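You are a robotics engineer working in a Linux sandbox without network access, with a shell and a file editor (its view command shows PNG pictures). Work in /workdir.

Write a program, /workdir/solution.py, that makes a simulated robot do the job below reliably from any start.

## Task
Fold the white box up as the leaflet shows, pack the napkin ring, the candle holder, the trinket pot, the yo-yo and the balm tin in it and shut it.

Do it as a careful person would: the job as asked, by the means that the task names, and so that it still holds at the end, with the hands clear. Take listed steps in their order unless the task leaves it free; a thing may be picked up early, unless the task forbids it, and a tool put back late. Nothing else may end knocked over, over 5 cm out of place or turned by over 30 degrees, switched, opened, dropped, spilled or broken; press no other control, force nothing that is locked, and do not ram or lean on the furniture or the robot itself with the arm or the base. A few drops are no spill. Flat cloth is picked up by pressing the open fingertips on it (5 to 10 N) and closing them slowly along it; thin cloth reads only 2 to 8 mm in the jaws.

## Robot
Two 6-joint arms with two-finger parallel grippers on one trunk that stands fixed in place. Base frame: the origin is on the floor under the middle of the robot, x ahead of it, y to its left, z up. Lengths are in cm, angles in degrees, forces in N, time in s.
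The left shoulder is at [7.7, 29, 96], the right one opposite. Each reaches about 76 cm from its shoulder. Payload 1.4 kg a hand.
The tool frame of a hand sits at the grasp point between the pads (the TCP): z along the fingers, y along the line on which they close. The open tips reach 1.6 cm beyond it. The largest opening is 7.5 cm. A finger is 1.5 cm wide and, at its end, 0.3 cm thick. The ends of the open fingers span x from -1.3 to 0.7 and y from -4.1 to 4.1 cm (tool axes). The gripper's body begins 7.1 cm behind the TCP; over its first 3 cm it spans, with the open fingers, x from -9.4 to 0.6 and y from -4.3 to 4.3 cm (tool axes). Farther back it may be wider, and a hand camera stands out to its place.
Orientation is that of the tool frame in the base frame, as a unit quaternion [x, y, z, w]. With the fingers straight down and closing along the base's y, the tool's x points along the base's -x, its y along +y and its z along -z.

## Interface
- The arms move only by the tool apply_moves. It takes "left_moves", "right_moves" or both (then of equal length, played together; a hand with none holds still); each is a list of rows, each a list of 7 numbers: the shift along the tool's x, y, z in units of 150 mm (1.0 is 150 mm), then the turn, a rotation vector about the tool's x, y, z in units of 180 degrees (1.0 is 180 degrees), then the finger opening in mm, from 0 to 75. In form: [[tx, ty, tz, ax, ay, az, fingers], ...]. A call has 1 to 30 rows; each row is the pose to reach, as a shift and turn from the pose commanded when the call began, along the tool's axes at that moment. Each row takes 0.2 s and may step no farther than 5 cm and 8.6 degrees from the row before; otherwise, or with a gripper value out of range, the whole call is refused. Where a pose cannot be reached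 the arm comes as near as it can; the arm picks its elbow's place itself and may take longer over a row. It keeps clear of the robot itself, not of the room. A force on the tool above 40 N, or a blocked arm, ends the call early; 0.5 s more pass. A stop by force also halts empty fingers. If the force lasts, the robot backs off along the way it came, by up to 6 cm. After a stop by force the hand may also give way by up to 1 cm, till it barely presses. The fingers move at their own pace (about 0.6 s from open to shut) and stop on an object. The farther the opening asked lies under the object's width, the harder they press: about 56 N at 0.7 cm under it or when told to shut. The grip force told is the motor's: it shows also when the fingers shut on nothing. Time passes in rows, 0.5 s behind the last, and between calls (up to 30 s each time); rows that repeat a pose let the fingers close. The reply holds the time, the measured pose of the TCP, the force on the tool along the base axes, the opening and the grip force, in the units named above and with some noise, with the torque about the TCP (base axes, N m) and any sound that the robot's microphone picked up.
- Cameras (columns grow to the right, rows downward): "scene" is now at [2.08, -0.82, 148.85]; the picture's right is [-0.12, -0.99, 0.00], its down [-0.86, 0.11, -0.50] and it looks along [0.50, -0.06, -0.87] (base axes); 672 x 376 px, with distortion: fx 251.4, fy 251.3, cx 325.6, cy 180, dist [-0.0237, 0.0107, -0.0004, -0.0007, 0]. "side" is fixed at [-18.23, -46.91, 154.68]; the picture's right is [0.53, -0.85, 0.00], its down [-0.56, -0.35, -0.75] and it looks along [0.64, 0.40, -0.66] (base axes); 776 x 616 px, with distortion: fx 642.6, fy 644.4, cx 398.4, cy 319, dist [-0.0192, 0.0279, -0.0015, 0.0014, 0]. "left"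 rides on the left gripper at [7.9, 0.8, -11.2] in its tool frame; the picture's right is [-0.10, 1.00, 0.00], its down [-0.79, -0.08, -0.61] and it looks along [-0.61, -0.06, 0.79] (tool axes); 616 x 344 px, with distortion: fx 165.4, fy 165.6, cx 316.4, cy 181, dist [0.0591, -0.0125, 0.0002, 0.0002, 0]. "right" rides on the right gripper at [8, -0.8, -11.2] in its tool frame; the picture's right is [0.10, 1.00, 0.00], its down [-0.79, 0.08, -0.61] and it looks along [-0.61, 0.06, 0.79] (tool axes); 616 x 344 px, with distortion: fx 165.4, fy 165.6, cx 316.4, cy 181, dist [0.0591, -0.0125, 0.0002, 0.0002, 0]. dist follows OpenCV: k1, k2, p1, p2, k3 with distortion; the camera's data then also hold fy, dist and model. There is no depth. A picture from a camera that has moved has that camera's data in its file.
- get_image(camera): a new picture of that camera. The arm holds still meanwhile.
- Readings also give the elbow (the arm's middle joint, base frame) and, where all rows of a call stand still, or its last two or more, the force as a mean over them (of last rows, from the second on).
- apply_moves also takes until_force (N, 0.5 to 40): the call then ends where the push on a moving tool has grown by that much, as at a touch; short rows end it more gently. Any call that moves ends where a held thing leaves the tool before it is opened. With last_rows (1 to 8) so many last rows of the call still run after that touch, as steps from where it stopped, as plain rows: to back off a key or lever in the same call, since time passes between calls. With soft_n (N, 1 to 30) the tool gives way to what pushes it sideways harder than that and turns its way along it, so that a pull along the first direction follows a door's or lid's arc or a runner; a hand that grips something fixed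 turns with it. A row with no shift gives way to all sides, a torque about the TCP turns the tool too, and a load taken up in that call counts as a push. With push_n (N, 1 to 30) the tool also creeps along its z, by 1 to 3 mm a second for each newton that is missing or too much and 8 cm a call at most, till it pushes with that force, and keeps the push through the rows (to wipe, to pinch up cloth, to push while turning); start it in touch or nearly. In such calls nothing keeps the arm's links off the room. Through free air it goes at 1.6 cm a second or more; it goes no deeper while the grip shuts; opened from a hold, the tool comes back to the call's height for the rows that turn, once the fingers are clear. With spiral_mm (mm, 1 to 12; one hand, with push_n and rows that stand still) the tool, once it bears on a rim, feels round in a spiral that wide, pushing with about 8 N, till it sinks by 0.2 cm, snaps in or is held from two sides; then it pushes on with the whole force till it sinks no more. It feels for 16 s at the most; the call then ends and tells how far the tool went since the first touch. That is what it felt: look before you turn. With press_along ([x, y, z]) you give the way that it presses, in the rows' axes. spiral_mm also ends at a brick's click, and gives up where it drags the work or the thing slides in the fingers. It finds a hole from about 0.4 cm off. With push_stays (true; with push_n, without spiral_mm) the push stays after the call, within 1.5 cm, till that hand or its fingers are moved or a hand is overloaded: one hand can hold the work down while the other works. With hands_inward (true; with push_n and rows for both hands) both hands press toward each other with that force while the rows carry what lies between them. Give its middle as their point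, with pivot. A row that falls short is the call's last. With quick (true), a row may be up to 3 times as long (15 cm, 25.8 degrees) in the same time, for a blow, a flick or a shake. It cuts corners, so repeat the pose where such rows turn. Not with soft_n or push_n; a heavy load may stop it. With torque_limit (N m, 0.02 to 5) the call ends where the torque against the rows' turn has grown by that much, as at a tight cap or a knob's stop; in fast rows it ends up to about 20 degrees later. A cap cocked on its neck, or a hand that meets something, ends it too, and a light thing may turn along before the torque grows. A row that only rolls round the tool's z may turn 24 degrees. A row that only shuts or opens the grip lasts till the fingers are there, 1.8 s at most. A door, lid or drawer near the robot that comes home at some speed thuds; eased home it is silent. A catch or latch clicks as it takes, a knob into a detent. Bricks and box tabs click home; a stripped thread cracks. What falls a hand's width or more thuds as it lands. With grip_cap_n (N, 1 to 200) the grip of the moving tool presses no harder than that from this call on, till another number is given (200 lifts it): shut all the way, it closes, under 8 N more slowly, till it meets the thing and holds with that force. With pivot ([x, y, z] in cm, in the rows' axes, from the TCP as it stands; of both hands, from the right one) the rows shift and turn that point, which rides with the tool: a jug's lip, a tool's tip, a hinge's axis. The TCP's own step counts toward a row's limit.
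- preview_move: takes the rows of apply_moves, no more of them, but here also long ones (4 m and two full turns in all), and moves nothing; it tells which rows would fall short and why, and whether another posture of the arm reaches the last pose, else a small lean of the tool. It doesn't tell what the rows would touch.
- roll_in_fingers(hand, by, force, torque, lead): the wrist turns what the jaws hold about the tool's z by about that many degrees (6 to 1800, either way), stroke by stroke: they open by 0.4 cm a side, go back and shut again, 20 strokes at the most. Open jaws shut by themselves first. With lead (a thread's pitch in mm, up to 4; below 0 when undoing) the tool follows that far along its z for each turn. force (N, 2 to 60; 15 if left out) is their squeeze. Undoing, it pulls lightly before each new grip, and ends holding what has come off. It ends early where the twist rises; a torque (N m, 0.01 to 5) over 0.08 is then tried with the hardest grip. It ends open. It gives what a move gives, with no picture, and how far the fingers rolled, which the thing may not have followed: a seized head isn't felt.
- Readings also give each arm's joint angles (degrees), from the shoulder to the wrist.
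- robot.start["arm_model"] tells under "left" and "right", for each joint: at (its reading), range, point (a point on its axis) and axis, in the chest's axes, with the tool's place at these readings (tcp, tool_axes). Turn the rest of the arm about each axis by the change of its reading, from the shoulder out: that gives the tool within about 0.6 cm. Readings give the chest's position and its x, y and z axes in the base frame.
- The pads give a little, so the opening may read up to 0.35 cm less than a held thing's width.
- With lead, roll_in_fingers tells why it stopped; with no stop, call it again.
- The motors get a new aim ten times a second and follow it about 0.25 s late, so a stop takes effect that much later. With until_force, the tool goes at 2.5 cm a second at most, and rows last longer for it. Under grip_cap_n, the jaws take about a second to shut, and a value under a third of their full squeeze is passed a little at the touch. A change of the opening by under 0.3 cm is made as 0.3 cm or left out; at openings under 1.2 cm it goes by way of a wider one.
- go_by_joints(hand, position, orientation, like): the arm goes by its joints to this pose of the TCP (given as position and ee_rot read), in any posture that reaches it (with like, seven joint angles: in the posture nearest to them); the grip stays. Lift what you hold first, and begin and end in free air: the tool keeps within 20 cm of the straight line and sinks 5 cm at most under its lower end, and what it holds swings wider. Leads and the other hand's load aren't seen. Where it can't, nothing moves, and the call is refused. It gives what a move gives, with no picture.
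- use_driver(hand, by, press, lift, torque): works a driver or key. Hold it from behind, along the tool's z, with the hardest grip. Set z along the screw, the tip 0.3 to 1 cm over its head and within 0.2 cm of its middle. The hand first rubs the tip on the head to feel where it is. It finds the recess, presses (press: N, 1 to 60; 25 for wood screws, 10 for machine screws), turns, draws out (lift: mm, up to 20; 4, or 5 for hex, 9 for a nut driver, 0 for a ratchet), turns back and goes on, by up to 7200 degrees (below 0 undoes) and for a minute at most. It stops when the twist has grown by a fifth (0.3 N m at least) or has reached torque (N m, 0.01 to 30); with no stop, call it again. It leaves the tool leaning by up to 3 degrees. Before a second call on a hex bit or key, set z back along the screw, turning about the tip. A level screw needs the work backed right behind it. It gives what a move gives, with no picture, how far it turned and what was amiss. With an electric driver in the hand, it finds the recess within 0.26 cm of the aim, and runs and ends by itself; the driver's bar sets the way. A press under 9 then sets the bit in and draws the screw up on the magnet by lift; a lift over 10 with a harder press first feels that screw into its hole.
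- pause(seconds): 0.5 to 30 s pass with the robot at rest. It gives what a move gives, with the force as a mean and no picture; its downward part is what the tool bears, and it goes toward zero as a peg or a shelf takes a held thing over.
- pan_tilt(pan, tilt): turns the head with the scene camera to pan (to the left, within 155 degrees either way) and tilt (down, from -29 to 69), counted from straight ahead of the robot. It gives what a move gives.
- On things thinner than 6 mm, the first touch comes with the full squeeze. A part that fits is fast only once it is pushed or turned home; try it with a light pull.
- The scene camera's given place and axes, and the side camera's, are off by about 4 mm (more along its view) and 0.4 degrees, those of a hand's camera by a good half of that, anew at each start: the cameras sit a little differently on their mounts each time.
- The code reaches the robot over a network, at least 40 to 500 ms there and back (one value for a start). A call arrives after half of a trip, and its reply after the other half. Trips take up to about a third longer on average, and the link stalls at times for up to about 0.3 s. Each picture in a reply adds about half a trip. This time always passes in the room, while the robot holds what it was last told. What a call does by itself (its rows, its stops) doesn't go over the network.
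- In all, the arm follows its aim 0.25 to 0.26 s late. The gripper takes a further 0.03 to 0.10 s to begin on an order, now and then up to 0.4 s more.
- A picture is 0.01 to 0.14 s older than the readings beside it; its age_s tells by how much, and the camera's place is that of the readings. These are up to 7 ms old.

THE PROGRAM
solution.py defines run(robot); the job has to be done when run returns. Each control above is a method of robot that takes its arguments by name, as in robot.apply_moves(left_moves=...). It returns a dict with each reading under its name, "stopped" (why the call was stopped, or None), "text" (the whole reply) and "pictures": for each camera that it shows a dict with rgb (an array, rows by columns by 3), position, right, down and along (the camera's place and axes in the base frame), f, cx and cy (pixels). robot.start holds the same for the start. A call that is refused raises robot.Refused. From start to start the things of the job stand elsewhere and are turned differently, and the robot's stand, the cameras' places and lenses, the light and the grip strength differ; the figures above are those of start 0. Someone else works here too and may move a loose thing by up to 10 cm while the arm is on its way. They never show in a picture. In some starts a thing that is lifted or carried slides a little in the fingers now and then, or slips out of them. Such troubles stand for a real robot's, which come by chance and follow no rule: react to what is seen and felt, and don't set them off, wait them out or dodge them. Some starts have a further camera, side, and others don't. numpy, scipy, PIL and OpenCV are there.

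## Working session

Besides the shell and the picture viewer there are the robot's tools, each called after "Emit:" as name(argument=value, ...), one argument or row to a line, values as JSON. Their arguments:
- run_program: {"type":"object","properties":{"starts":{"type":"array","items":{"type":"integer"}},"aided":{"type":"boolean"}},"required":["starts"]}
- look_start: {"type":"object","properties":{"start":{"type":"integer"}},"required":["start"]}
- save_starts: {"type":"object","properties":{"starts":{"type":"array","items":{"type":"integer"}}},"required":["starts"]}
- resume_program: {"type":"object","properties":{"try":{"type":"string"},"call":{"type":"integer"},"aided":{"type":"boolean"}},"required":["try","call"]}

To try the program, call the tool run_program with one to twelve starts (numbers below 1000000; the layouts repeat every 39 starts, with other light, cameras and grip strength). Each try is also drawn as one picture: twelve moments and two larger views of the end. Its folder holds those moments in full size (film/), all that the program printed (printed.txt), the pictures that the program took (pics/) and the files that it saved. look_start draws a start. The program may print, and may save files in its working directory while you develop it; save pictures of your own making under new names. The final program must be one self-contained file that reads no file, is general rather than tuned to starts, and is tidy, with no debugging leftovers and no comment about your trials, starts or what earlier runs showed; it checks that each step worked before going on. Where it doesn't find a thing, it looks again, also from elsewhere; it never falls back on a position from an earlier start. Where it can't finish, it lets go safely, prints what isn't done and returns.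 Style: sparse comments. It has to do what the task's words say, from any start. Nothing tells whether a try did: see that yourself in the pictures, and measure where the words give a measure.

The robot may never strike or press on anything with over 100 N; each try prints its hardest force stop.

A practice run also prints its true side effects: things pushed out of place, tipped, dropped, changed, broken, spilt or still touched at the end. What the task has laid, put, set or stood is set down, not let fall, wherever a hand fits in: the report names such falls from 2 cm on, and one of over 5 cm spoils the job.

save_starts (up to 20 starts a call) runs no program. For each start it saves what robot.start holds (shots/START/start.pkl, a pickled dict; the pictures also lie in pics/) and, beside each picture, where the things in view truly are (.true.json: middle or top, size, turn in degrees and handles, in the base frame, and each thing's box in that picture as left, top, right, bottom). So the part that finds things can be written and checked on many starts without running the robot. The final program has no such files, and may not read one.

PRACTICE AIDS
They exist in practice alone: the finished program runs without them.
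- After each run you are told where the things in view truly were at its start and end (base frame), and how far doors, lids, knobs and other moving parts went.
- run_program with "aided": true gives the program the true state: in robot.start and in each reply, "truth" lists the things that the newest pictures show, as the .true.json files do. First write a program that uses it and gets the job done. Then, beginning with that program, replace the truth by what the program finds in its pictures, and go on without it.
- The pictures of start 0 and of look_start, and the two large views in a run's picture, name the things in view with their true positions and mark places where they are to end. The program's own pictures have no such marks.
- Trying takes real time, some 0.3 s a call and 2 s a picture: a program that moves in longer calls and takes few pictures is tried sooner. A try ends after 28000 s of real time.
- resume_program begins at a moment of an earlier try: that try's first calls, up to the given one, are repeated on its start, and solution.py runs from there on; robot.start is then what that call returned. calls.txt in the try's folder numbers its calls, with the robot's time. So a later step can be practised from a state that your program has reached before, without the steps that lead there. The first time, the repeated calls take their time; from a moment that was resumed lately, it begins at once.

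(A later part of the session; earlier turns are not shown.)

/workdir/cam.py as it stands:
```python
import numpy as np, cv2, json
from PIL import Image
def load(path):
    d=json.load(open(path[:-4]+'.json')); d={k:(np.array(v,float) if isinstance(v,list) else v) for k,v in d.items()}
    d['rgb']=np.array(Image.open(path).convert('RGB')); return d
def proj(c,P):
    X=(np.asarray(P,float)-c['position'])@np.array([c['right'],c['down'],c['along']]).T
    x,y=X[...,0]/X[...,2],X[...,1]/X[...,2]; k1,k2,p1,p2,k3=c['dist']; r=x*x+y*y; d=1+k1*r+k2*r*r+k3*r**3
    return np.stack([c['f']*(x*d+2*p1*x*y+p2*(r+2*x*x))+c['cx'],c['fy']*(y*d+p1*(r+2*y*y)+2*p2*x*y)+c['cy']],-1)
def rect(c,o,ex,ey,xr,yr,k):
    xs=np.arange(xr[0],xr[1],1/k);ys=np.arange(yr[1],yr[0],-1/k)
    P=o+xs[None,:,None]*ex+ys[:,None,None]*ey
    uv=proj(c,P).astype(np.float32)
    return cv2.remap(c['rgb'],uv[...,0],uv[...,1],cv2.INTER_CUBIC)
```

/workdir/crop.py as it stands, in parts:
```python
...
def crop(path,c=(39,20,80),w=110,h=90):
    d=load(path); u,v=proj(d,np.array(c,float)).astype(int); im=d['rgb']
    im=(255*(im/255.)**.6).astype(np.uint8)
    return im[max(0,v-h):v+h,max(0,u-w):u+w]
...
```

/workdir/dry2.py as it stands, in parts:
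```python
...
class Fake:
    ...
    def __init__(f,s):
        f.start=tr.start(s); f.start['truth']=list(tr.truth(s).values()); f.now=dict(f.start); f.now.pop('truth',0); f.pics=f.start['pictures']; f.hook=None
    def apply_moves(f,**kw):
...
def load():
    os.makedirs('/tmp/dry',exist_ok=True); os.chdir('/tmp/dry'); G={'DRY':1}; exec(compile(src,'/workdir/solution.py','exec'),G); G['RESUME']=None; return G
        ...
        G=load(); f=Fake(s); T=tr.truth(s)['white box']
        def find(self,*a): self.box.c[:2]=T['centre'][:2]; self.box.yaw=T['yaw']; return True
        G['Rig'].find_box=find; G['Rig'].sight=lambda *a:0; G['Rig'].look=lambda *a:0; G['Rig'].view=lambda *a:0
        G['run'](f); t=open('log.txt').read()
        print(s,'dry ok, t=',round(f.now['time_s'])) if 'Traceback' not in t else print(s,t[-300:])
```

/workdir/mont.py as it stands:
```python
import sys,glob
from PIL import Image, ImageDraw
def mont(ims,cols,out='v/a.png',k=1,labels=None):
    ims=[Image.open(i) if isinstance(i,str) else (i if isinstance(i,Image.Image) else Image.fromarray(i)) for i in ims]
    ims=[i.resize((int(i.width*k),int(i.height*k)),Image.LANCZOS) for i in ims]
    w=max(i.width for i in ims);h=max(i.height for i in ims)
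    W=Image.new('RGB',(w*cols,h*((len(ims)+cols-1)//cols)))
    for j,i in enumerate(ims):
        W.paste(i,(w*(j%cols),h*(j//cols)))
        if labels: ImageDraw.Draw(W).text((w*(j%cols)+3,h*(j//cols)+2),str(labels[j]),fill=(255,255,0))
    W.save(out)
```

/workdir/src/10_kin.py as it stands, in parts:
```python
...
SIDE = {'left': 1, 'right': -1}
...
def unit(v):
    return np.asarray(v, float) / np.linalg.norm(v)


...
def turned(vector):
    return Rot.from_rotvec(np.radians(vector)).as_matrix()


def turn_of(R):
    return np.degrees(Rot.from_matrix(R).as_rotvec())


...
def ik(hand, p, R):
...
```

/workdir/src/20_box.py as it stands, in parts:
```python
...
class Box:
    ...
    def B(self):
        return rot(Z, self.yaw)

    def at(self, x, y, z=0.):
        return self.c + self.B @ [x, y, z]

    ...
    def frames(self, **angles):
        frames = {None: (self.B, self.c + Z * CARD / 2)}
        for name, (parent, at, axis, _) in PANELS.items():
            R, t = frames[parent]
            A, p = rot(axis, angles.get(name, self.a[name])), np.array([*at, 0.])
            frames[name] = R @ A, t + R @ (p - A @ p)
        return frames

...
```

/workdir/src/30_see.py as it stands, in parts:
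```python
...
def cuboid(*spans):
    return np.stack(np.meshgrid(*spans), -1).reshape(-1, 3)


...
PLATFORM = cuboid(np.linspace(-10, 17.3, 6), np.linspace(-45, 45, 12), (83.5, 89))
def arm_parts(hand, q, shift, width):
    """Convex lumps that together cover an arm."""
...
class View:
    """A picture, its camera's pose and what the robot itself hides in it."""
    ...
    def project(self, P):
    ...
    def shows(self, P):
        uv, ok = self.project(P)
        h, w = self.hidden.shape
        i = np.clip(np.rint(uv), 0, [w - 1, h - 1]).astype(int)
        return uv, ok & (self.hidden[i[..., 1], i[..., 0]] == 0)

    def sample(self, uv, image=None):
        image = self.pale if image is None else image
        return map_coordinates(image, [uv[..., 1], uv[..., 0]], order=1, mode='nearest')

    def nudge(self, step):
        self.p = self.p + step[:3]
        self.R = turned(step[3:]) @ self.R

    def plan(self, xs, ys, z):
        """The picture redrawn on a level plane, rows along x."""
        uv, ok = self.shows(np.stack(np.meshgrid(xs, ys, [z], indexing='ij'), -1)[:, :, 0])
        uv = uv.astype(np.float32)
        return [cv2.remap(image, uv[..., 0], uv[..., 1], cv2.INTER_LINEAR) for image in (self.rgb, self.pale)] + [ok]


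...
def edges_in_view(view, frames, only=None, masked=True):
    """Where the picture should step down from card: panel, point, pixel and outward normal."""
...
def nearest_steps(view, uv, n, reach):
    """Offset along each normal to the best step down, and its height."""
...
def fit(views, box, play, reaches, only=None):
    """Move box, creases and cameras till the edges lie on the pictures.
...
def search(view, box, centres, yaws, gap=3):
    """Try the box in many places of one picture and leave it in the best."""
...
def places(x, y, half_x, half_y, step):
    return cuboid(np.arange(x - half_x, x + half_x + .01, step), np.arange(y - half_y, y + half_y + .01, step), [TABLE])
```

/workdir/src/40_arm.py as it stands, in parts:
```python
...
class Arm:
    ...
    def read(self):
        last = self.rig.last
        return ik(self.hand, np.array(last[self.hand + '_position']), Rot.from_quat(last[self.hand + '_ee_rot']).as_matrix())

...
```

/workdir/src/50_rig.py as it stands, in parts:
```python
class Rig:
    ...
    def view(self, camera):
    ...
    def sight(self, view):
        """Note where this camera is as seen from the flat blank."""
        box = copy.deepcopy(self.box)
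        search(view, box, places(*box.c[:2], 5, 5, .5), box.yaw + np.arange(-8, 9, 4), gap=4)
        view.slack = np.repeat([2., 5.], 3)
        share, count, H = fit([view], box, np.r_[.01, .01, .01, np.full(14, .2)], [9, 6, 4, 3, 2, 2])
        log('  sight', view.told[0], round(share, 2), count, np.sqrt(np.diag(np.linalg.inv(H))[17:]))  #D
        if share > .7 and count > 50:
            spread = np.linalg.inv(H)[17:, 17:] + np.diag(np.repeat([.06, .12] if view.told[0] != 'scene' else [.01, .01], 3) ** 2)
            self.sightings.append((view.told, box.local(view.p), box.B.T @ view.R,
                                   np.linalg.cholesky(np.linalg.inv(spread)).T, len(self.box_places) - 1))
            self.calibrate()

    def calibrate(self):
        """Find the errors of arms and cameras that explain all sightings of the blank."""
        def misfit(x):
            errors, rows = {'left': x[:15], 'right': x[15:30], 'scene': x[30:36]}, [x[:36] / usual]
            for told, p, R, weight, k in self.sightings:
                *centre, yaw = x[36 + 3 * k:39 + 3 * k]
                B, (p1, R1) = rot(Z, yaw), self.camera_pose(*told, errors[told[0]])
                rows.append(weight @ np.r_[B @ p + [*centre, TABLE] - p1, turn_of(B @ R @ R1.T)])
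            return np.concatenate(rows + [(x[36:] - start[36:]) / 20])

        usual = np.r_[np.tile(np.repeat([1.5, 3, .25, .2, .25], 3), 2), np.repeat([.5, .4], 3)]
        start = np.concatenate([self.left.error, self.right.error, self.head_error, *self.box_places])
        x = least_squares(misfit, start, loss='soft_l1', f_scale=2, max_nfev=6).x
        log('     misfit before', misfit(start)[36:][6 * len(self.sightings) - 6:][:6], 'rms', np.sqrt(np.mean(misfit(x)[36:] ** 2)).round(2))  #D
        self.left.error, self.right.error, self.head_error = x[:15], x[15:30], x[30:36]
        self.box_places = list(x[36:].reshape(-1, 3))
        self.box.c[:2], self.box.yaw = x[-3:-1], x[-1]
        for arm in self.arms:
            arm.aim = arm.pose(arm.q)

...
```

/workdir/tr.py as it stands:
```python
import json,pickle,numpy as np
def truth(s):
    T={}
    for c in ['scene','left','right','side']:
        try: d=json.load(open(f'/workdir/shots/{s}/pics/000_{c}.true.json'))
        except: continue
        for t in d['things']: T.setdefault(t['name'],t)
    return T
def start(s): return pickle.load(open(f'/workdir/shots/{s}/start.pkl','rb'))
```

```bash
cd /workdir && for s in 15 27 29 12 9; do echo "=== $s"; grep -v '^     at' runs/052_start$s/log.txt | cut -c1-190 | grep -v misfit | tail -n +2 | awk '/sight/{printf "%s %s/%s; ",$2,$3,$4; next}{print}' ; done
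```

```text
=== 15
  find 1.0 [37.67 23.32 74.  ] 3.2
scene 1.0/300; left 0.99/183; left 0.99/154; left 0.99/166; left 0.97/181; left 0.97/189; left 0.94/133; right 0.51/95; right 0.39/81; right 0.23/50; right 0.22/63; [-0.43 -0.24  0.7  -2.28 -1.64  0.85 -0.05  0.03  0.03  0.01 -0.07 -0.25 -0.07  0.32  0.02]
[ 0. -0.  0. -0.  0. -0. -0.  0. -0.  0. -0. -0. -0.  0. -0.]
[ 0.21 -0.14  0.04 -0.16  0.1  -0.1 ]
   #27 look ('scene',) 1.00 300 moved 0.01 [37.76 22.89] 3.1 err [ 0.36 -0.21] 0.1 [ 0. -0. -0.]
  poor look ('right',) 0.12 30 [0.01 0.02 0.03]
   #29 look ('scene', 'right') 0.60 317 moved 0.01 [37.76 22.9 ] 3.1 err [ 0.36 -0.2 ] 0.1 [-0.  0.  0.] [ 0.01 -0.01 -0.05]
     recovered | r [  1.22 -21.06  11.99] e[ 0.12 -0.07 -0.01] F[2.1, 1.6, 0.5] w7.5 0.2 
     up | r [  1.04 -21.08  16.89] e[-0.06 -0.09 -0.11] F[0.2, 0.8, -3.5] w7.5 0.1 
   #36 look ('left',) 0.99 163 moved 0.08 [37.71 22.83] 3.1 err [ 0.31 -0.27] 0.1 [0.   0.   0.06]
     4 | l [-0.02 -0.04  0.16] e[-0.02 -0.04 -0.14] F[-0.1, -0.2, 1.8] w0.0 35.2 
     8 | l [-0.08 -0.09  0.03] e[-0.08 -0.09 -0.27] F[0.0, 0.5, 5.0] w0.0 35.0 
     16 | l [-0.11 -0.09 -0.04] e[-0.11 -0.09 -0.34] F[1.8, 0.0, 13.0] w0.0 34.6 
== end #43 t=75 real=77
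END real 77 cpu 5
=== 27
  find 1.0 [49.02 20.01 74.  ] -29.0
scene 1.0/299; left 1.0/233; left 0.99/238; left 0.98/213; left 0.98/194; left 0.97/207; left 0.99/145; right 0.38/63; right 0.38/91; right 0.35/94; right 1.0/234; [ 1.03 -0.38  1.07 -0.42  2.02 -2.43 -0.12 -0.01  0.09  0.08 -0.03 -0.11 -0.27 -0.13  0.04]
[ 0.11  1.13  0.62  1.07  1.16  0.21  0.52  0.12  0.23 -0.37  0.15 -0.08  0.61  0.24  0.04]
[-0.74 -0.12  0.15  0.18  0.45 -0.14]
   #27 look ('scene',) 1.00 283 moved 0.03 [47.67 20.  ] -29.2 err [-0.43 -0.1 ] -0.2 [-0. -0.  0.]
   #28 look ('right',) 1.00 230 moved 0.13 [47.59 19.99] -29.3 err [-0.51 -0.11] -0.3 [0.   0.   0.04]
     recovered | r [  3.22 -21.48  10.82] e[ 0.11 -0.06 -0.01] F[-3.7, -1.8, 0.7] w7.5 0.0 
     up | r [  3.2  -21.38  15.75] e[ 0.1   0.04 -0.08] F[0.7, 0.3, -3.1] w7.5 0.0 
   #35 look ('left',) 0.99 164 moved 0.14 [47.65 19.93] -29.1 err [-0.45 -0.17] -0.1 [-0.    0.    0.03]
     4 | l [-0.01  0.05  0.19] e[-0.01  0.05 -0.11] F[4.6, -1.6, 4.2] w0.0 42.3 
     8 | l [-0.01  0.02  0.1 ] e[-0.01  0.02 -0.2 ] F[1.8, -1.4, 9.6] w0.0 42.3 
     16 | l [-0.06 -0.04 -0.02] e[-0.06 -0.04 -0.32] F[-0.2, -0.2, 13.9] w0.0 42.0 
== end #42 t=78 real=83
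END real 83 cpu 5
=== 29
  find 1.0 [47.45 20.   74.  ] -0.5
scene 1.0/301; left 1.0/245; left 0.98/253; left 0.99/254; left 0.98/188; left 0.97/193; left 0.97/161; right 0.99/95; right 0.99/243; right 1.0/281; right 0.99/255; [-0.16 -0.76  1.44 -1.55 -2.33 -3.59 -0.09 -0.05  0.06  0.02  0.27 -0.23 -0.13 -0.09 -0.05]
[-0.85  1.07 -0.66  3.72  0.58 -0.55  0.26  0.01  0.06  0.2   0.23 -0.22 -0.1   0.16 -0.07]
[-0.67  0.13 -0.16  0.06  0.4  -0.42]
   #27 look ('scene',) 1.00 287 moved 0.01 [46.21 19.81] -1.1 err [-0.19 -0.29] -0.1 [-0.  0.  0.]
   #28 look ('right',) 0.99 255 moved 0.13 [46.11 19.8 ] -1.0 err [-0.29 -0.3 ] 0.0 [0.   0.   0.05]
     recovered | r [ -5.68 -20.15  11.95] e[ 0.05 -0.08 -0.11] F[-3.9, -1.8, -0.3] w7.49 0.1 
     up | r [ -5.83 -20.22  16.99] e[-0.1  -0.15 -0.07] F[0.4, -0.7, -3.0] w7.49 0.0 
   #35 look ('left',) 0.99 170 moved 0.16 [46.22 19.75] -0.8 err [-0.18 -0.35] 0.2 [-0.    0.   -0.05]
     4 | l [ 0.01 -0.06  0.26] e[ 0.01 -0.06 -0.04] F[-5.8, 1.4, 5.8] w0.0 41.1 
     8 | l [-0.01 -0.16  0.23] e[-0.01 -0.16 -0.07] F[1.3, -0.4, 10.7] w0.0 41.6 
     16 | l [-0.06 -0.08  0.11] e[-0.06 -0.08 -0.19] F[4.4, -0.5, 18.1] w0.0 41.5 
== end #42 t=68 real=83
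END real 83 cpu 6
=== 12
  find 0.98 [34.35 34.34 74.  ] 32.8
scene 1.0/206; left 0.99/155; left 0.99/103; left 0.99/119; left 0.99/145; left 0.99/135; left 0.96/134; right 0.92/184; right 0.97/198; right 0.98/184; right 0.97/169; [-1.05 -0.48  1.74  0.53 -0.41  3.01  0.33  0.   -0.05 -0.08 -0.05 -0.04  0.12  0.02 -0.01]
[ 0.47 -0.3   1.08 -2.3  -1.51 -2.27 -0.24 -0.    0.07  0.   -0.16 -0.48 -0.13 -0.16  0.04]
[-0.24 -0.   -0.15 -0.34  0.28  0.76]
   #27 look ('scene',) 0.99 196 moved 0.02 [33.07 34.15] 33.7 err [-0.73  0.45] 0.7 [-0.  0.  0.]
   #28 look ('right',) 0.97 169 moved 0.16 [32.96 34.14] 33.9 err [-0.84  0.44] 0.9 [0.   0.   0.04]
     recovered | r [-11.79 -30.77  11.91] e[ 0.13 -0.1  -0.06] F[-1.2, -0.6, 0.5] w7.5 0.0 
     up | r [-11.81 -30.83  16.81] e[ 0.11 -0.16 -0.16] F[0.7, 0.5, -2.2] w7.5 0.1 
   #35 look ('left',) 0.99 153 moved 0.23 [32.99 33.93] 34.0 err [-0.81  0.23] 1.0 [-0.    0.   -0.01]
     4 | l [-0.13  0.02  0.15] e[-0.13  0.02 -0.15] F[-0.1, 0.2, 2.2] w0.0 37.8 
     8 | l [-0.2   0.1   0.01] e[-0.2   0.1  -0.29] F[-2.0, 0.6, 1.5] w0.0 37.3 
     16 | l [-0.24  0.08 -0.06] e[-0.24  0.08 -0.36] F[-3.1, 0.8, 8.9] w0.0 37.1 
== end #42 t=66 real=75
END real 75 cpu 6
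=== 9
  find 0.99 [40.75 25.72 74.  ] -8.3
scene 1.0/298; left 1.0/253; left 0.99/160; left 0.97/220; left 0.99/176; left 0.99/185; left 0.91/126; right 0.99/191; right 0.99/236; right 0.99/252; right 1.0/257; [ 0.12 -0.18  1.22  0.49  1.16  1.88  0.2   0.15  0.13  0.21  0.32 -0.57  0.2  -0.13 -0.1 ]
[ 0.15  0.06  0.58  0.52 -0.21 -1.77 -0.13 -0.06  0.11 -0.2  -0.01 -0.25 -0.14 -0.22 -0.  ]
[-0.23 -0.37 -0.39 -0.42  0.49  0.46]
   #27 look ('scene',) 1.00 298 moved 0.01 [39.36 24.85] -7.7 err [-0.74  0.25] 0.3 [-0.  0. -0.]
   #28 look ('right',) 1.00 257 moved 0.20 [39.24 24.94] -7.5 err [-0.86  0.34] 0.5 [ 0.   -0.    0.07]
     recovered | r [  4.14 -22.68  11.81] e[ 0.14 -0.01 -0.05] F[-2.1, -1.3, 1.1] w7.5 0.0 
     up | r [  4.02 -22.69  16.77] e[ 0.03 -0.02 -0.1 ] F[0.0, 0.5, -2.5] w7.5 0.1 
   #35 look ('left',) 0.99 171 moved 0.17 [39.27 24.8 ] -7.6 err [-0.83  0.2 ] 0.4 [-0.    0.    0.13]
     4 | l [-0.15 -0.12  0.13] e[-0.15 -0.12 -0.17] F[0.2, -0.2, 4.6] w0.0 44.0 
     8 | l [-0.16 -0.12  0.11] e[-0.16 -0.12 -0.19] F[0.5, 0.4, 6.7] w0.0 43.5 
     16 | l [-0.19 -0.11  0.02] e[-0.19 -0.11 -0.28] F[3.9, 0.2, 14.1] w0.0 43.2 
== end #42 t=67 real=75
END real 75 cpu 7
```

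```bash
cd /workdir && cat > vs.py <<'EOF'
# dev: load src modules, rebuild views from a run
import glob,pickle,sys
for f in sorted(glob.glob('/workdir/src/[0-7]*.py')): exec(compile(open(f).read(),f,'exec'))
import tr
from mont import *
np.set_printoptions(precision=2,suppress=True,linewidth=170)
def log(*a): print(*a)
def shots(run):
    tape=pickle.load(open(f'/workdir/runs/{run}/tape.pkl','rb')); S=pickle.load(open(f'/workdir/runs/{run}/shots.pkl','rb')); out=[]
    for s in S:
        cam=s['told'][0]; pic=tape[s['n']][2]['pictures'][cam]
        parts=[PLATFORM]+[part for h,q,e,w in s['arms'] for k,part in enumerate(arm_parts(h,q+e[:6],e[6:9],w)) if h!=cam or k<4]
        v=View(pic,s['p'],s['R'],s['slack'][::3],parts); v.s=s; v.cam=cam; v.told=s['told']; b=Box(); b.c,b.yaw,b.a=s['box']; v.box=b; out.append(v)
    return out
def masked(v):
    im=v.rgb.copy(); im[v.hidden>0]=im[v.hidden>0]*.6+[0,0,70]; return im.clip(0,255).astype(np.uint8)
def draw(v,box,k=2,crop=None):
    im=cv2.resize(masked(v),None,fx=k,fy=k,interpolation=cv2.INTER_CUBIC)
    _,P,uv,n=edges_in_view(v,box.frames()); off,h=nearest_steps(v,uv,n,2)
    for p,o,g in zip(uv,off,h): cv2.circle(im,tuple(np.rint((p+.5)*k-.5).astype(int)),1,(0,255,0) if abs(o)<1.2 and g>.07 else (255,0,0),-1)
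    if crop:
        c=v.project(box.at(0,6))[0]*k; x,y=int(np.clip(c[0]-crop[0]/2,0,max(0,im.shape[1]-crop[0]))),int(np.clip(c[1]-crop[1]/2,0,max(0,im.shape[0]-crop[1]))); im=im[y:y+crop[1],x:x+crop[0]]
    return im
EOF
cat > t2.py <<'EOF'
exec(open('vs.py').read())
ims=[]
for s in (10,15,27,29,12,9):
    V=shots(f'052_start{s}'); ims.append(masked(V[0]))
mont(ims,2,k=1.2)
EOF
python3 t2.py
```

```text
(no output)
```

View /workdir/v/a.png

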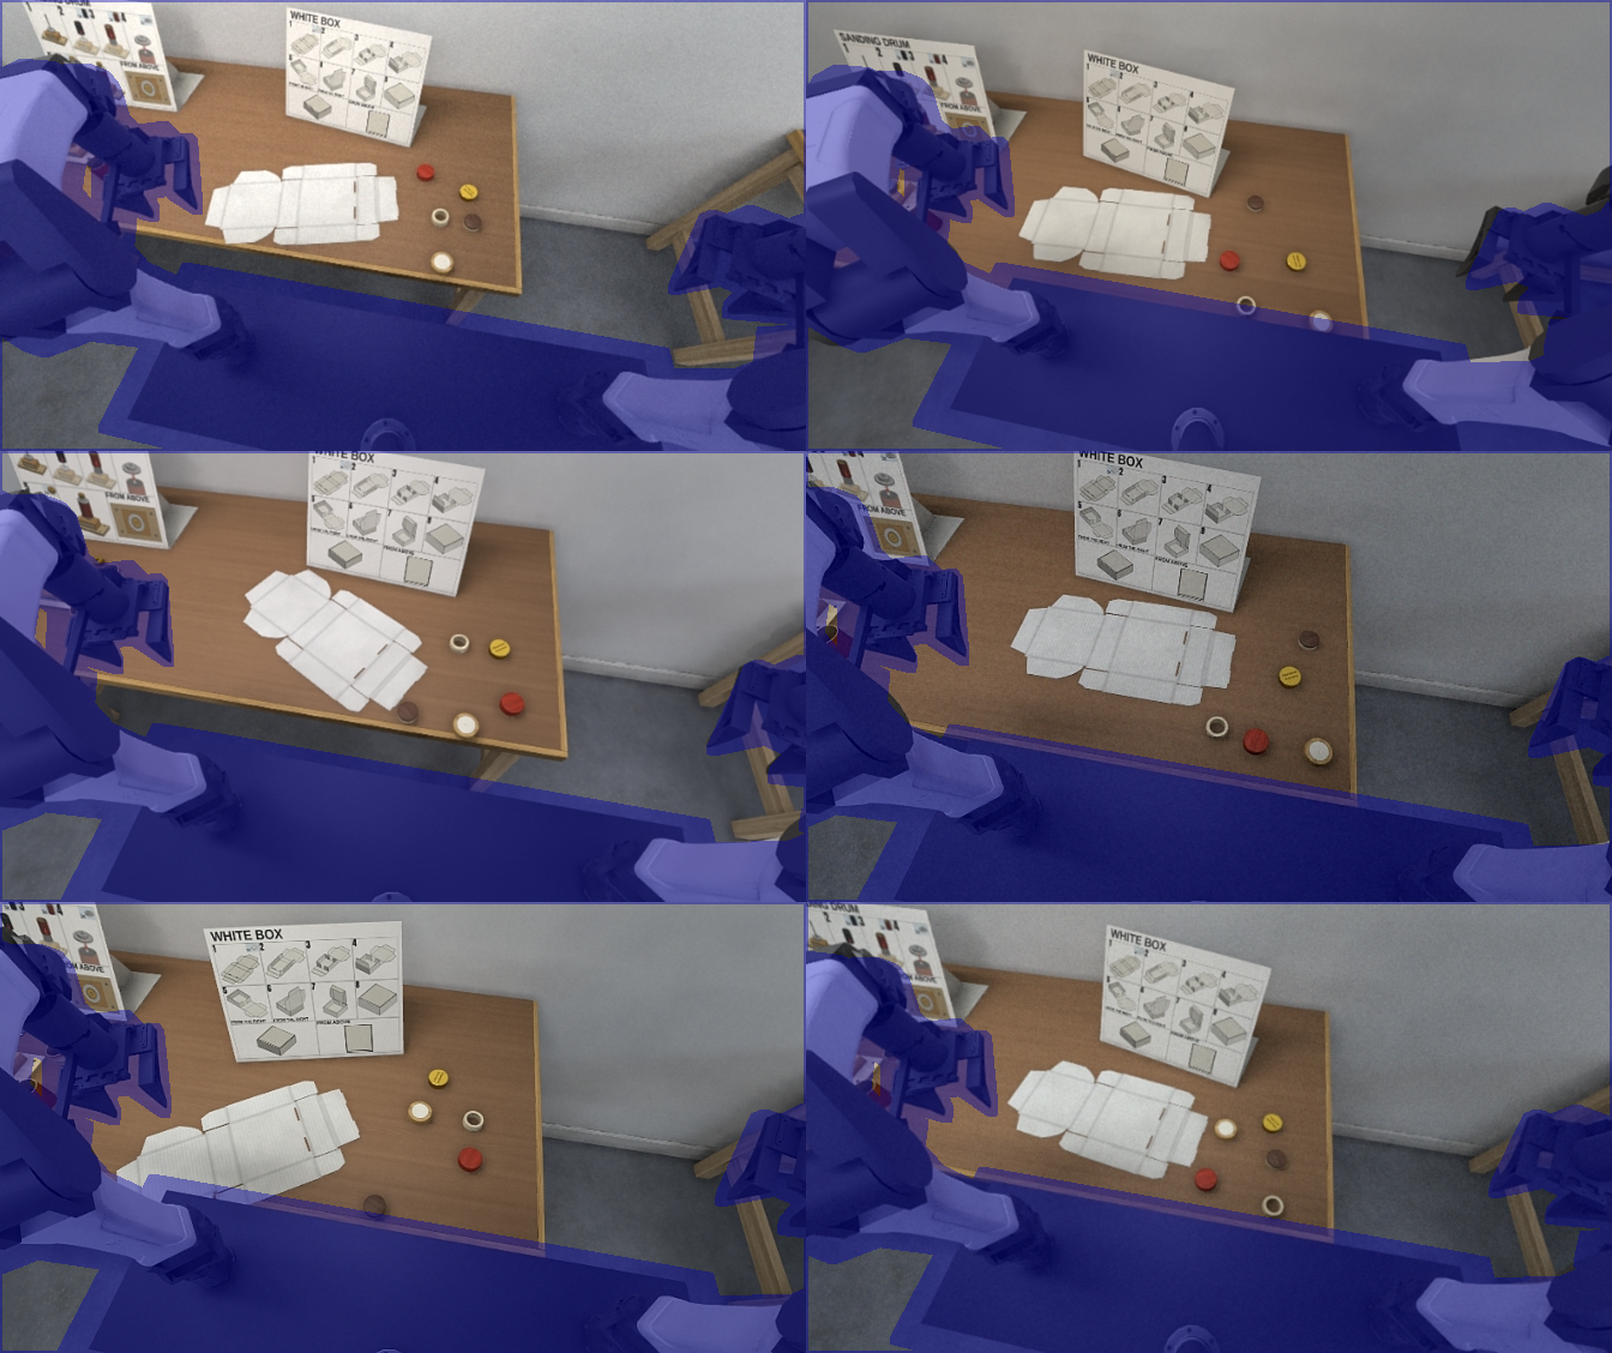

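```bash
cd /workdir && cat > t2.py <<'EOF'
exec(open('vs.py').read())
ims=[]
for s in (15,27):
    V=shots(f'052_start{s}')
    for v in V[7:11]: ims.append(draw(v,v.box,k=1))
mont(ims,2,k=1.2)
EOF
python3 t2.py
```

```text
(no output)
```

View /workdir/v/a.png

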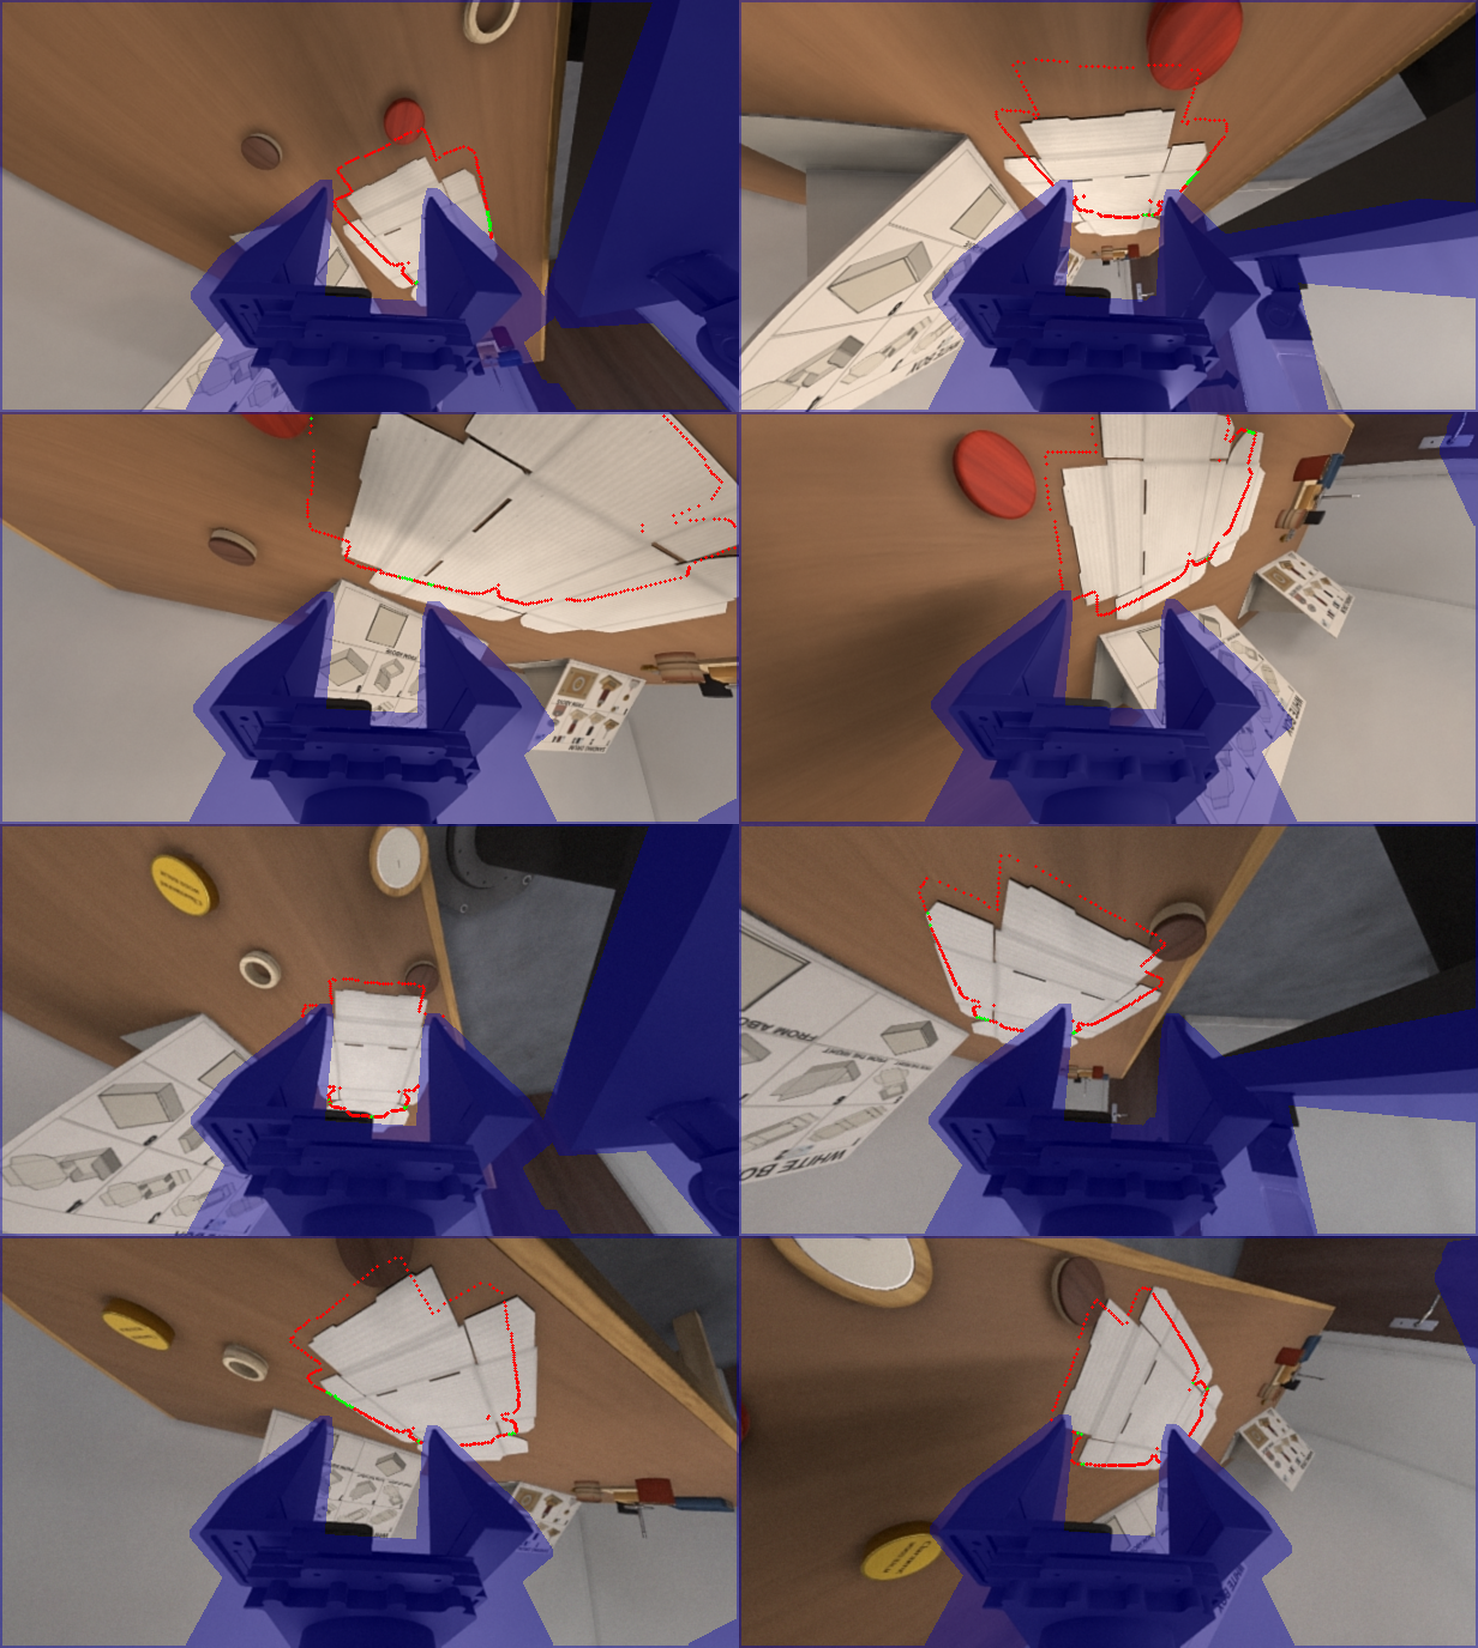

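```bash
cd /workdir && cat >> src/30_see.py <<'EOF'
def straighten(view, box):
    """The view from a camera of unknown error, turned till the box fits; also what fit returns."""
    soft = np.clip(cv2.GaussianBlur(view.pale, (0, 0), 2.5) / .35, 0, 1)
    turns = cuboid(np.arange(-12, 12.1, 1.5), np.arange(-12, 12.1, 1.5), np.arange(-9, 10, 3)) @ view.R.T
    _, P, uv, n = edges_in_view(view, box.frames(), masked=False)
    pick = np.flatnonzero((abs(uv - view.centre) < view.centre + 40).all(1))[::3]
    pivot = view.p + view.R[:, 1] * 8
    uv, ok = view.shows((P[pick] - pivot) @ turned(turns) + pivot)
    score = np.sum((view.sample(uv - 5 * n[pick], soft) - view.sample(uv + 5 * n[pick], soft) - .15) * ok, 1) / (ok.sum(1) + 20)
    best = None
    for turn in [np.zeros(3), *turns[np.argsort(-score)[:24:2]]]:
        trial = copy.copy(view)
        trial.slack = np.repeat([1.5, 4.], 3)
        trial.nudge(np.r_[(turned(turn) - np.eye(3)) @ (view.p - pivot), turn])
        result = trial, *fit([trial], copy.deepcopy(box), np.r_[.01, .01, .01, np.full(14, .2)], [14, 11, 9, 6, 4, 3, 2, 2])
        if best is None or result[1] > best[1]:
            best = result
        if best[1] > .88:
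            break
    return best


EOF
cat > t2.py <<'EOF'
exec(open('vs.py').read())
import time
for s in (10,15,27,29,12,9):
    V=shots(f'052_start{s}'); b=V[-1].box; o=[]
    for v in V[:11]:
        v.p,v.R=v.told[2],v.told[3]; t=time.time(); w,sh,c,H=straighten(v,b)
        o.append(f'{sh:.2f}/{c} {np.linalg.norm(turn_of(w.R@v.R.T)):.0f}° {time.time()-t:.1f}s')
    print(s,*o,sep=' | ')
EOF
python3 t2.py
```

```text
10 | 1.00/300 1° 0.1s | 1.00/244 4° 0.1s | 0.99/192 5° 0.1s | 0.97/198 4° 0.1s | 0.98/165 5° 0.1s | 0.97/183 5° 0.1s | 0.97/144 4° 0.1s | 0.99/120 2° 0.1s | 0.98/243 3° 0.1s | 0.99/281 3° 0.1s | 0.99/276 2° 0.1s
15 | 1.00/300 0° 0.1s | 0.99/183 3° 0.1s | 0.99/154 2° 0.1s | 0.99/166 2° 0.1s | 0.97/181 3° 0.1s | 0.97/189 2° 0.1s | 0.94/133 3° 0.1s | 0.99/179 7° 0.2s | 0.99/220 9° 0.2s | 0.99/208 7° 0.2s | 1.00/243 9° 0.1s
27 | 1.00/299 1° 0.1s | 1.00/233 4° 0.1s | 0.99/238 4° 0.1s | 0.98/213 4° 0.1s | 0.98/194 4° 0.1s | 0.97/207 4° 0.1s | 0.99/145 4° 0.1s | 0.84/96 4° 0.8s | 0.99/241 4° 0.1s | 0.99/254 5° 0.1s | 1.00/233 4° 0.1s
29 | 1.00/301 1° 0.1s | 1.00/245 4° 0.1s | 0.98/253 4° 0.1s | 0.99/254 5° 0.1s | 0.98/188 4° 0.1s | 0.97/193 5° 0.1s | 0.97/161 4° 0.1s | 0.99/95 4° 0.1s | 0.99/243 4° 0.2s | 1.00/280 5° 0.1s | 0.99/255 4° 0.1s
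12 | 1.00/206 1° 0.1s | 0.99/155 5° 0.1s | 0.99/103 5° 0.1s | 0.99/118 5° 0.1s | 0.99/145 5° 0.1s | 0.99/135 5° 0.1s | 0.96/134 4° 0.1s | 0.92/184 4° 0.1s | 0.97/198 4° 0.1s | 0.98/184 3° 0.1s | 0.97/169 4° 0.1s
9 | 1.00/298 1° 0.1s | 1.00/253 2° 0.1s | 0.99/160 3° 0.1s | 0.97/220 3° 0.1s | 0.99/176 3° 0.1s | 0.99/185 4° 0.1s | 0.91/126 3° 0.1s | 0.99/191 2° 0.1s | 0.99/236 2° 0.1s | 0.99/252 3° 0.1s | 1.00/257 1° 0.1s
```

```bash
cd /workdir && ls shots | wc -l && python3 -c "
import tr,json
T=tr.truth(15)
for k,v in T.items():
    if 'white box ' not in k: print(k,{a:b for a,b in v.items() if a not in('name',)})
" | cut -c1-260; cat lay.py | head -30
```

```text
39
white box {'centre': [37.4, 23.1, 74.1], 'size': [15.3, 15.8, 0.3], 'yaw': 3.0, 'tilt': 0, 'foot_top_z': [74.0, 74.3], 'box': [250, 122, 308, 171]}
napkin ring {'centre': [21.6, -7.1, 75.0], 'size': [4.6, 4.6, 2.0], 'yaw': 51.0, 'tilt': 0, 'foot_top_z': [74.0, 76.0], 'box': [359, 200, 375, 217]}
candle holder {'centre': [20.7, -24.4, 75.0], 'size': [5.4, 5.4, 2.1], 'yaw': -140.0, 'tilt': 0, 'foot_top_z': [74.0, 76.1], 'box': [415, 212, 436, 229]}
trinket pot {'centre': [50.8, -7.1, 75.1], 'size': [4.4, 4.4, 2.2], 'yaw': 106.0, 'tilt': 0, 'foot_top_z': [74.0, 76.2], 'box': [371, 116, 385, 131]}
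yo-yo {'centre': [32.3, -2.0, 75.1], 'size': [5.0, 5.0, 2.2], 'yaw': -125.0, 'tilt': 0, 'foot_top_z': [74.0, 76.2], 'box': [346, 163, 363, 180]}
balm tin {'centre': [34.9, -18.7, 74.9], 'size': [4.8, 4.8, 1.9], 'yaw': -163.0, 'tilt': 0, 'foot_top_z': [74.0, 75.9], 'box': [401, 166, 418, 182]}
import numpy as np,cv2,tr
from cam import *; from mont import *
ims=[]
for s in range(39):
    S=tr.start(s); T=tr.truth(s); k=3.2
    out=[]
    c=S['pictures']['side']
    im=rect(c,np.array([0,0,74.]),np.array([0,-1.,0]),np.array([1.,0,0]),(-70,45),(5,95),k).copy()
    f=lambda x,y:(int((70-y)*k),int((95-x)*k))
    for x in (20,40,60,80): cv2.line(im,f(x,70),f(x,-45),(0,255,255),1)
    cv2.line(im,f(5,0),f(95,0),(0,255,255),1)
    cv2.circle(im,f(*T['white box']['centre'][:2]),3,(255,0,0),-1)
    ims.append(im)
mont(ims[:20],5,'v/a.png',labels=range(20)); mont(ims[20:],5,'v/b.png',labels=range(20,39))
```

```bash
cd /workdir && python3 - <<'EOF'
import re
s=open('src/50_rig.py').read()
old=s[s.index("        box = copy.deepcopy(self.box)\n        search(view, box, places(*box.c[:2], 5, 5, .5)"):s.index("        log('  sight'")]
s=s.replace(old,"        view, share, count, H = straighten(view, self.box)\n")
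s=s.replace("if share > .7 and count > 50:","if share < .85 or count < 70:\n            return False\n        if True:")
a=s.index("        if True:\n"); b=s.index("    def calibrate")
body=s[a:b].split('\n')[1:]
s=s[:a]+'\n'.join(l[4:] if l.startswith('    ') else l for l in body).rstrip().replace('box.local','self.box.local').replace(' box.B.T',' self.box.B.T')+"\n        return True\n\n"+s[b:]
open('src/50_rig.py','w').write(s)
EOF
sed -n '/def sight/,/def calibrate/p' src/50_rig.py
cat > t2.py <<'EOF'
exec(open('vs.py').read())
IT={'napkin ring':(2.3,2.0),'candle holder':(2.7,2.1),'trinket pot':(2.2,2.2),'yo-yo':(2.5,2.2),'balm tin':(2.4,1.9)}
ims=[]
for s in (10,27,29,12,9):
    V=shots(f'052_start{s}'); T=tr.truth(s)
    for v in (V[0],V[-2]):
        print(s,v.cam,v.wood,v.p)
        for n,(r,h) in IT.items():
            c=T[n]['centre']; g=np.arange(-5,5,.08); rgb,pale,ok=v.plan(c[0]+g,c[1]+g,74+h); ims.append((rgb*ok[...,None])[::-1,::-1].clip(0,255).astype(np.uint8))
mont(ims,10,k=1.1)
EOF
python3 t2.py
```

```text
    def sight(self, view):
        """Note where this camera is as seen from the flat blank."""
        view, share, count, H = straighten(view, self.box)
        log('  sight', view.told[0], round(share, 2), count, np.sqrt(np.diag(np.linalg.inv(H))[17:]))  #D
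        if share < .85 or count < 70:
            return False
        spread = np.linalg.inv(H)[17:, 17:] + np.diag(np.repeat([.06, .12] if view.told[0] != 'scene' else [.01, .01], 3) ** 2)
        self.sightings.append((view.told, self.box.local(view.p), self.box.B.T @ view.R,
                               np.linalg.cholesky(np.linalg.inv(spread)).T, len(self.box_places) - 1))
        self.calibrate()
        return True

    def calibrate(self):
10 scene [144. 110.  82.] [  2.02   1.18 148.85]
10 right [108.  84.  64.] [ 28.52 -15.18  94.86]
27 scene [133. 102.  77.] [  2.04   1.17 148.86]
27 right [104.  76.  55.] [ 28.53 -15.32  95.04]
29 scene [98. 76. 59.] [  2.02   1.15 148.83]
29 right [97. 74. 56.] [ 28.17 -15.51  94.97]
12 scene [119.  92.  69.] [  2.03   1.17 148.85]
12 right [119.  92.  68.] [ 28.33 -15.87  95.27]
9 scene [114.  90.  68.] [  2.02   1.18 148.84]
9 right [106.  81.  59.] [ 28.5  -15.59  95.08]
```

View /workdir/v/a.png

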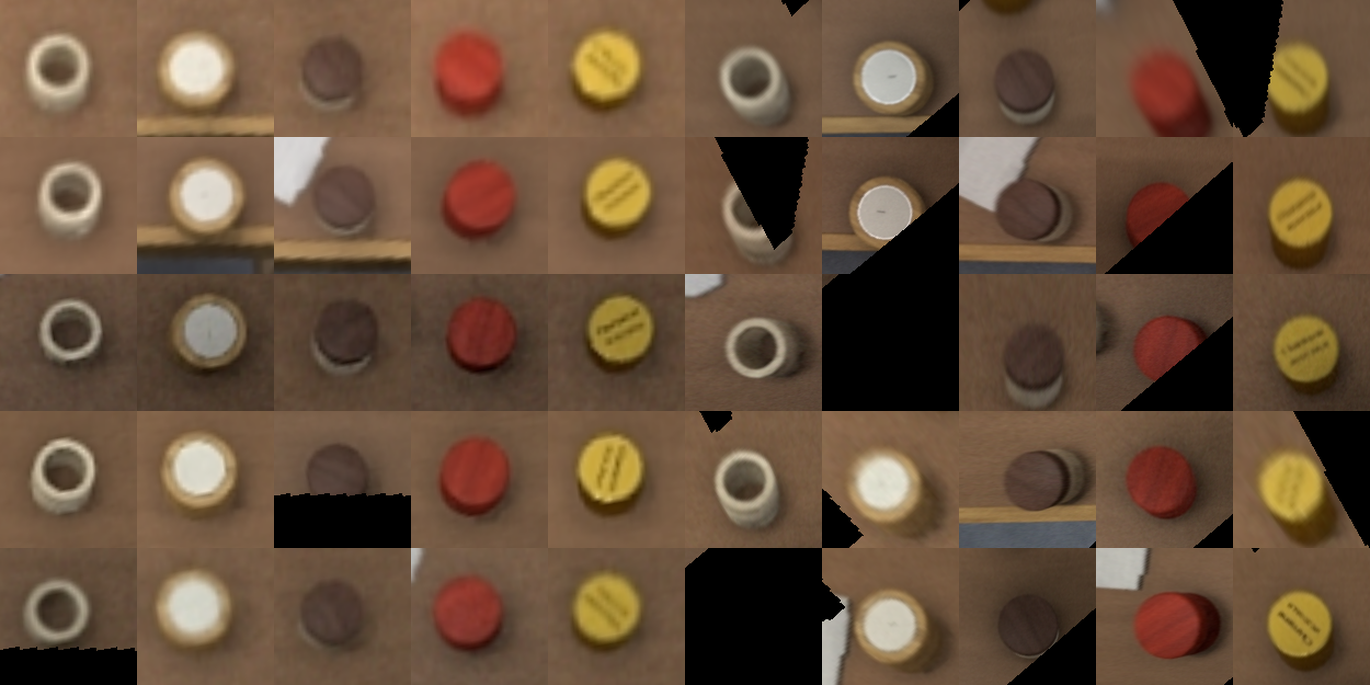

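```bash
cd /workdir && cat >> vs.py <<'EOF'
def startview(s,cam='scene'):
    S=tr.start(s); pic=S['pictures'].get(cam)
    if pic is None: return None
    q={h:ik(h,np.array(S[h+'_position']),Rot.from_quat(S[h+'_ee_rot']).as_matrix()) for h in SIDE}
    u,_,w=np.linalg.svd(np.array([pic[k] for k in ('right','down','along')]).T)
    return View(pic,np.array(pic['position']),u@w,(.3,.3),[PLATFORM]+[p for h in q for k,p in enumerate(arm_parts(h,q[h],0,7.5)) if h!=cam or k<4])
IT={'napkin ring':(2.3,2.0),'candle holder':(2.7,2.1),'trinket pot':(2.2,2.2),'yo-yo':(2.5,2.2),'balm tin':(2.4,1.9)}
EOF
cat > t2.py <<'EOF'
exec(open('vs.py').read())
def feat(rgb,wood):
    l=np.log((rgb+4)/(wood+4)); return np.stack([l[...,0]-l[...,1],l[...,2]-l[...,1],l[...,1]],-1)
P={n:[] for n in IT}; W=[]
for s in range(39):
  T=tr.truth(s)
  for cam in ('scene','right'):
    v=startview(s,cam); W.append(v.wood)
    for n,(r,h) in IT.items():
        if n not in T: continue
        c=T[n]['centre']; g=np.arange(-6,6.01,.1); rgb,pale,ok=v.plan(c[0]+g,c[1]+g,74+h); f=feat(rgb,v.wood)
        if not ok[20:-20,20:-20].all(): continue
        d=unit((c-v.p)[:2]); t=np.arctan2(d[1],d[0])+np.radians(np.arange(-100,101,10)); best=0,0,0
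        k=25 if cam=='right' else 10
        I,J=np.meshgrid(np.arange(60-k,61+k),np.arange(60-k,61+k),indexing='ij')
        S=lambda rr:f[np.rint(I[...,None]+rr*10*np.cos(t)).astype(int).clip(0,120),np.rint(J[...,None]+rr*10*np.sin(t)).astype(int).clip(0,120)]
        e=np.linalg.norm(((S(r-.25)-S(r+.25))*[1,1,.5]).mean(2),axis=-1); i,j=np.unravel_index(e.argmax(),e.shape)
        rho=np.hypot(*np.meshgrid(g-g[I[i,j]],g-g[J[i,j]],indexing='ij'))
        P[n].append([np.median(f[(rho>=a)&(rho<a+.3)],0) for a in np.arange(.3,3.1,.3)])
for n in P:
    A=np.array(P[n]); print(n,len(A))
    for k,nm in enumerate('abl'): print('  ',nm,np.median(A[...,k],0),'±',(np.percentile(A[...,k],92,0)-np.percentile(A[...,k],8,0))/2)
W=np.array(W); print(np.percentile(np.log(W/W[:,1:2]),[0,50,100],0),W[:,1].min(),W[:,1].max())
EOF
python3 t2.py
```

```text
napkin ring 51
   a [-0.01 -0.03 -0.05 -0.11 -0.15 -0.16 -0.12 -0.03  0.    0.01] ± [0.06 0.06 0.07 0.08 0.09 0.09 0.07 0.04 0.02 0.02]
   b [0.01 0.01 0.01 0.05 0.11 0.12 0.08 0.01 0.   0.  ] ± [0.04 0.03 0.04 0.04 0.06 0.06 0.04 0.02 0.02 0.02]
   l [-0.31 -0.28 -0.22  0.    0.46  0.54  0.24 -0.04 -0.07 -0.06] ± [0.3  0.29 0.28 0.25 0.28 0.33 0.23 0.16 0.12 0.13]
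candle holder 52
   a [-0.23 -0.23 -0.23 -0.22 -0.2  -0.14 -0.07 -0.03  0.01  0.02] ± [0.02 0.02 0.02 0.02 0.03 0.03 0.03 0.03 0.03 0.02]
   b [ 0.21  0.21  0.21  0.2   0.18  0.08 -0.03 -0.08 -0.1  -0.07] ± [0.02 0.02 0.02 0.02 0.04 0.05 0.05 0.03 0.05 0.05]
   l [ 0.74  0.74  0.74  0.74  0.72  0.52  0.35  0.19 -0.1  -0.15] ± [0.11 0.11 0.11 0.11 0.12 0.14 0.13 0.15 0.17 0.13]
trinket pot 55
   a [0.04 0.04 0.04 0.04 0.04 0.05 0.02 0.   0.   0.01] ± [0.04 0.04 0.03 0.03 0.03 0.03 0.03 0.04 0.04 0.03]
   b [0.12 0.12 0.12 0.11 0.1  0.07 0.04 0.03 0.01 0.01] ± [0.06 0.06 0.06 0.06 0.06 0.04 0.03 0.03 0.03 0.03]
   l [-0.37 -0.36 -0.36 -0.38 -0.38 -0.4  -0.3  -0.13 -0.1  -0.09] ± [0.16 0.17 0.17 0.18 0.19 0.23 0.22 0.16 0.15 0.15]
yo-yo 53
   a [0.73 0.73 0.72 0.72 0.7  0.67 0.61 0.39 0.15 0.06] ± [0.08 0.07 0.06 0.05 0.05 0.06 0.07 0.11 0.09 0.05]
   b [ 0.02  0.01  0.01  0.02  0.02  0.01 -0.01 -0.01 -0.    0.  ] ± [0.05 0.05 0.05 0.04 0.04 0.05 0.04 0.03 0.02 0.03]
   l [-0.54 -0.53 -0.53 -0.51 -0.5  -0.52 -0.54 -0.39 -0.2  -0.12] ± [0.17 0.16 0.16 0.16 0.16 0.17 0.17 0.2  0.18 0.16]
balm tin 49
   a [-0.05 -0.05 -0.06 -0.06 -0.07 -0.07 -0.05  0.01  0.02  0.01] ± [0.03 0.03 0.03 0.03 0.03 0.04 0.05 0.02 0.02 0.02]
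   b [-0.66 -0.67 -0.62 -0.62 -0.57 -0.46 -0.4  -0.32 -0.1  -0.02] ± [0.21 0.22 0.2  0.21 0.21 0.15 0.11 0.13 0.09 0.03]
   l [ 0.41  0.42  0.49  0.52  0.52  0.51  0.33 -0.03 -0.09 -0.08] ± [0.17 0.16 0.12 0.12 0.13 0.17 0.18 0.18 0.15 0.13]
[[ 0.19  0.   -0.39]
 [ 0.26  0.   -0.3 ]
 [ 0.37  0.   -0.25]] 70.0 111.0
```

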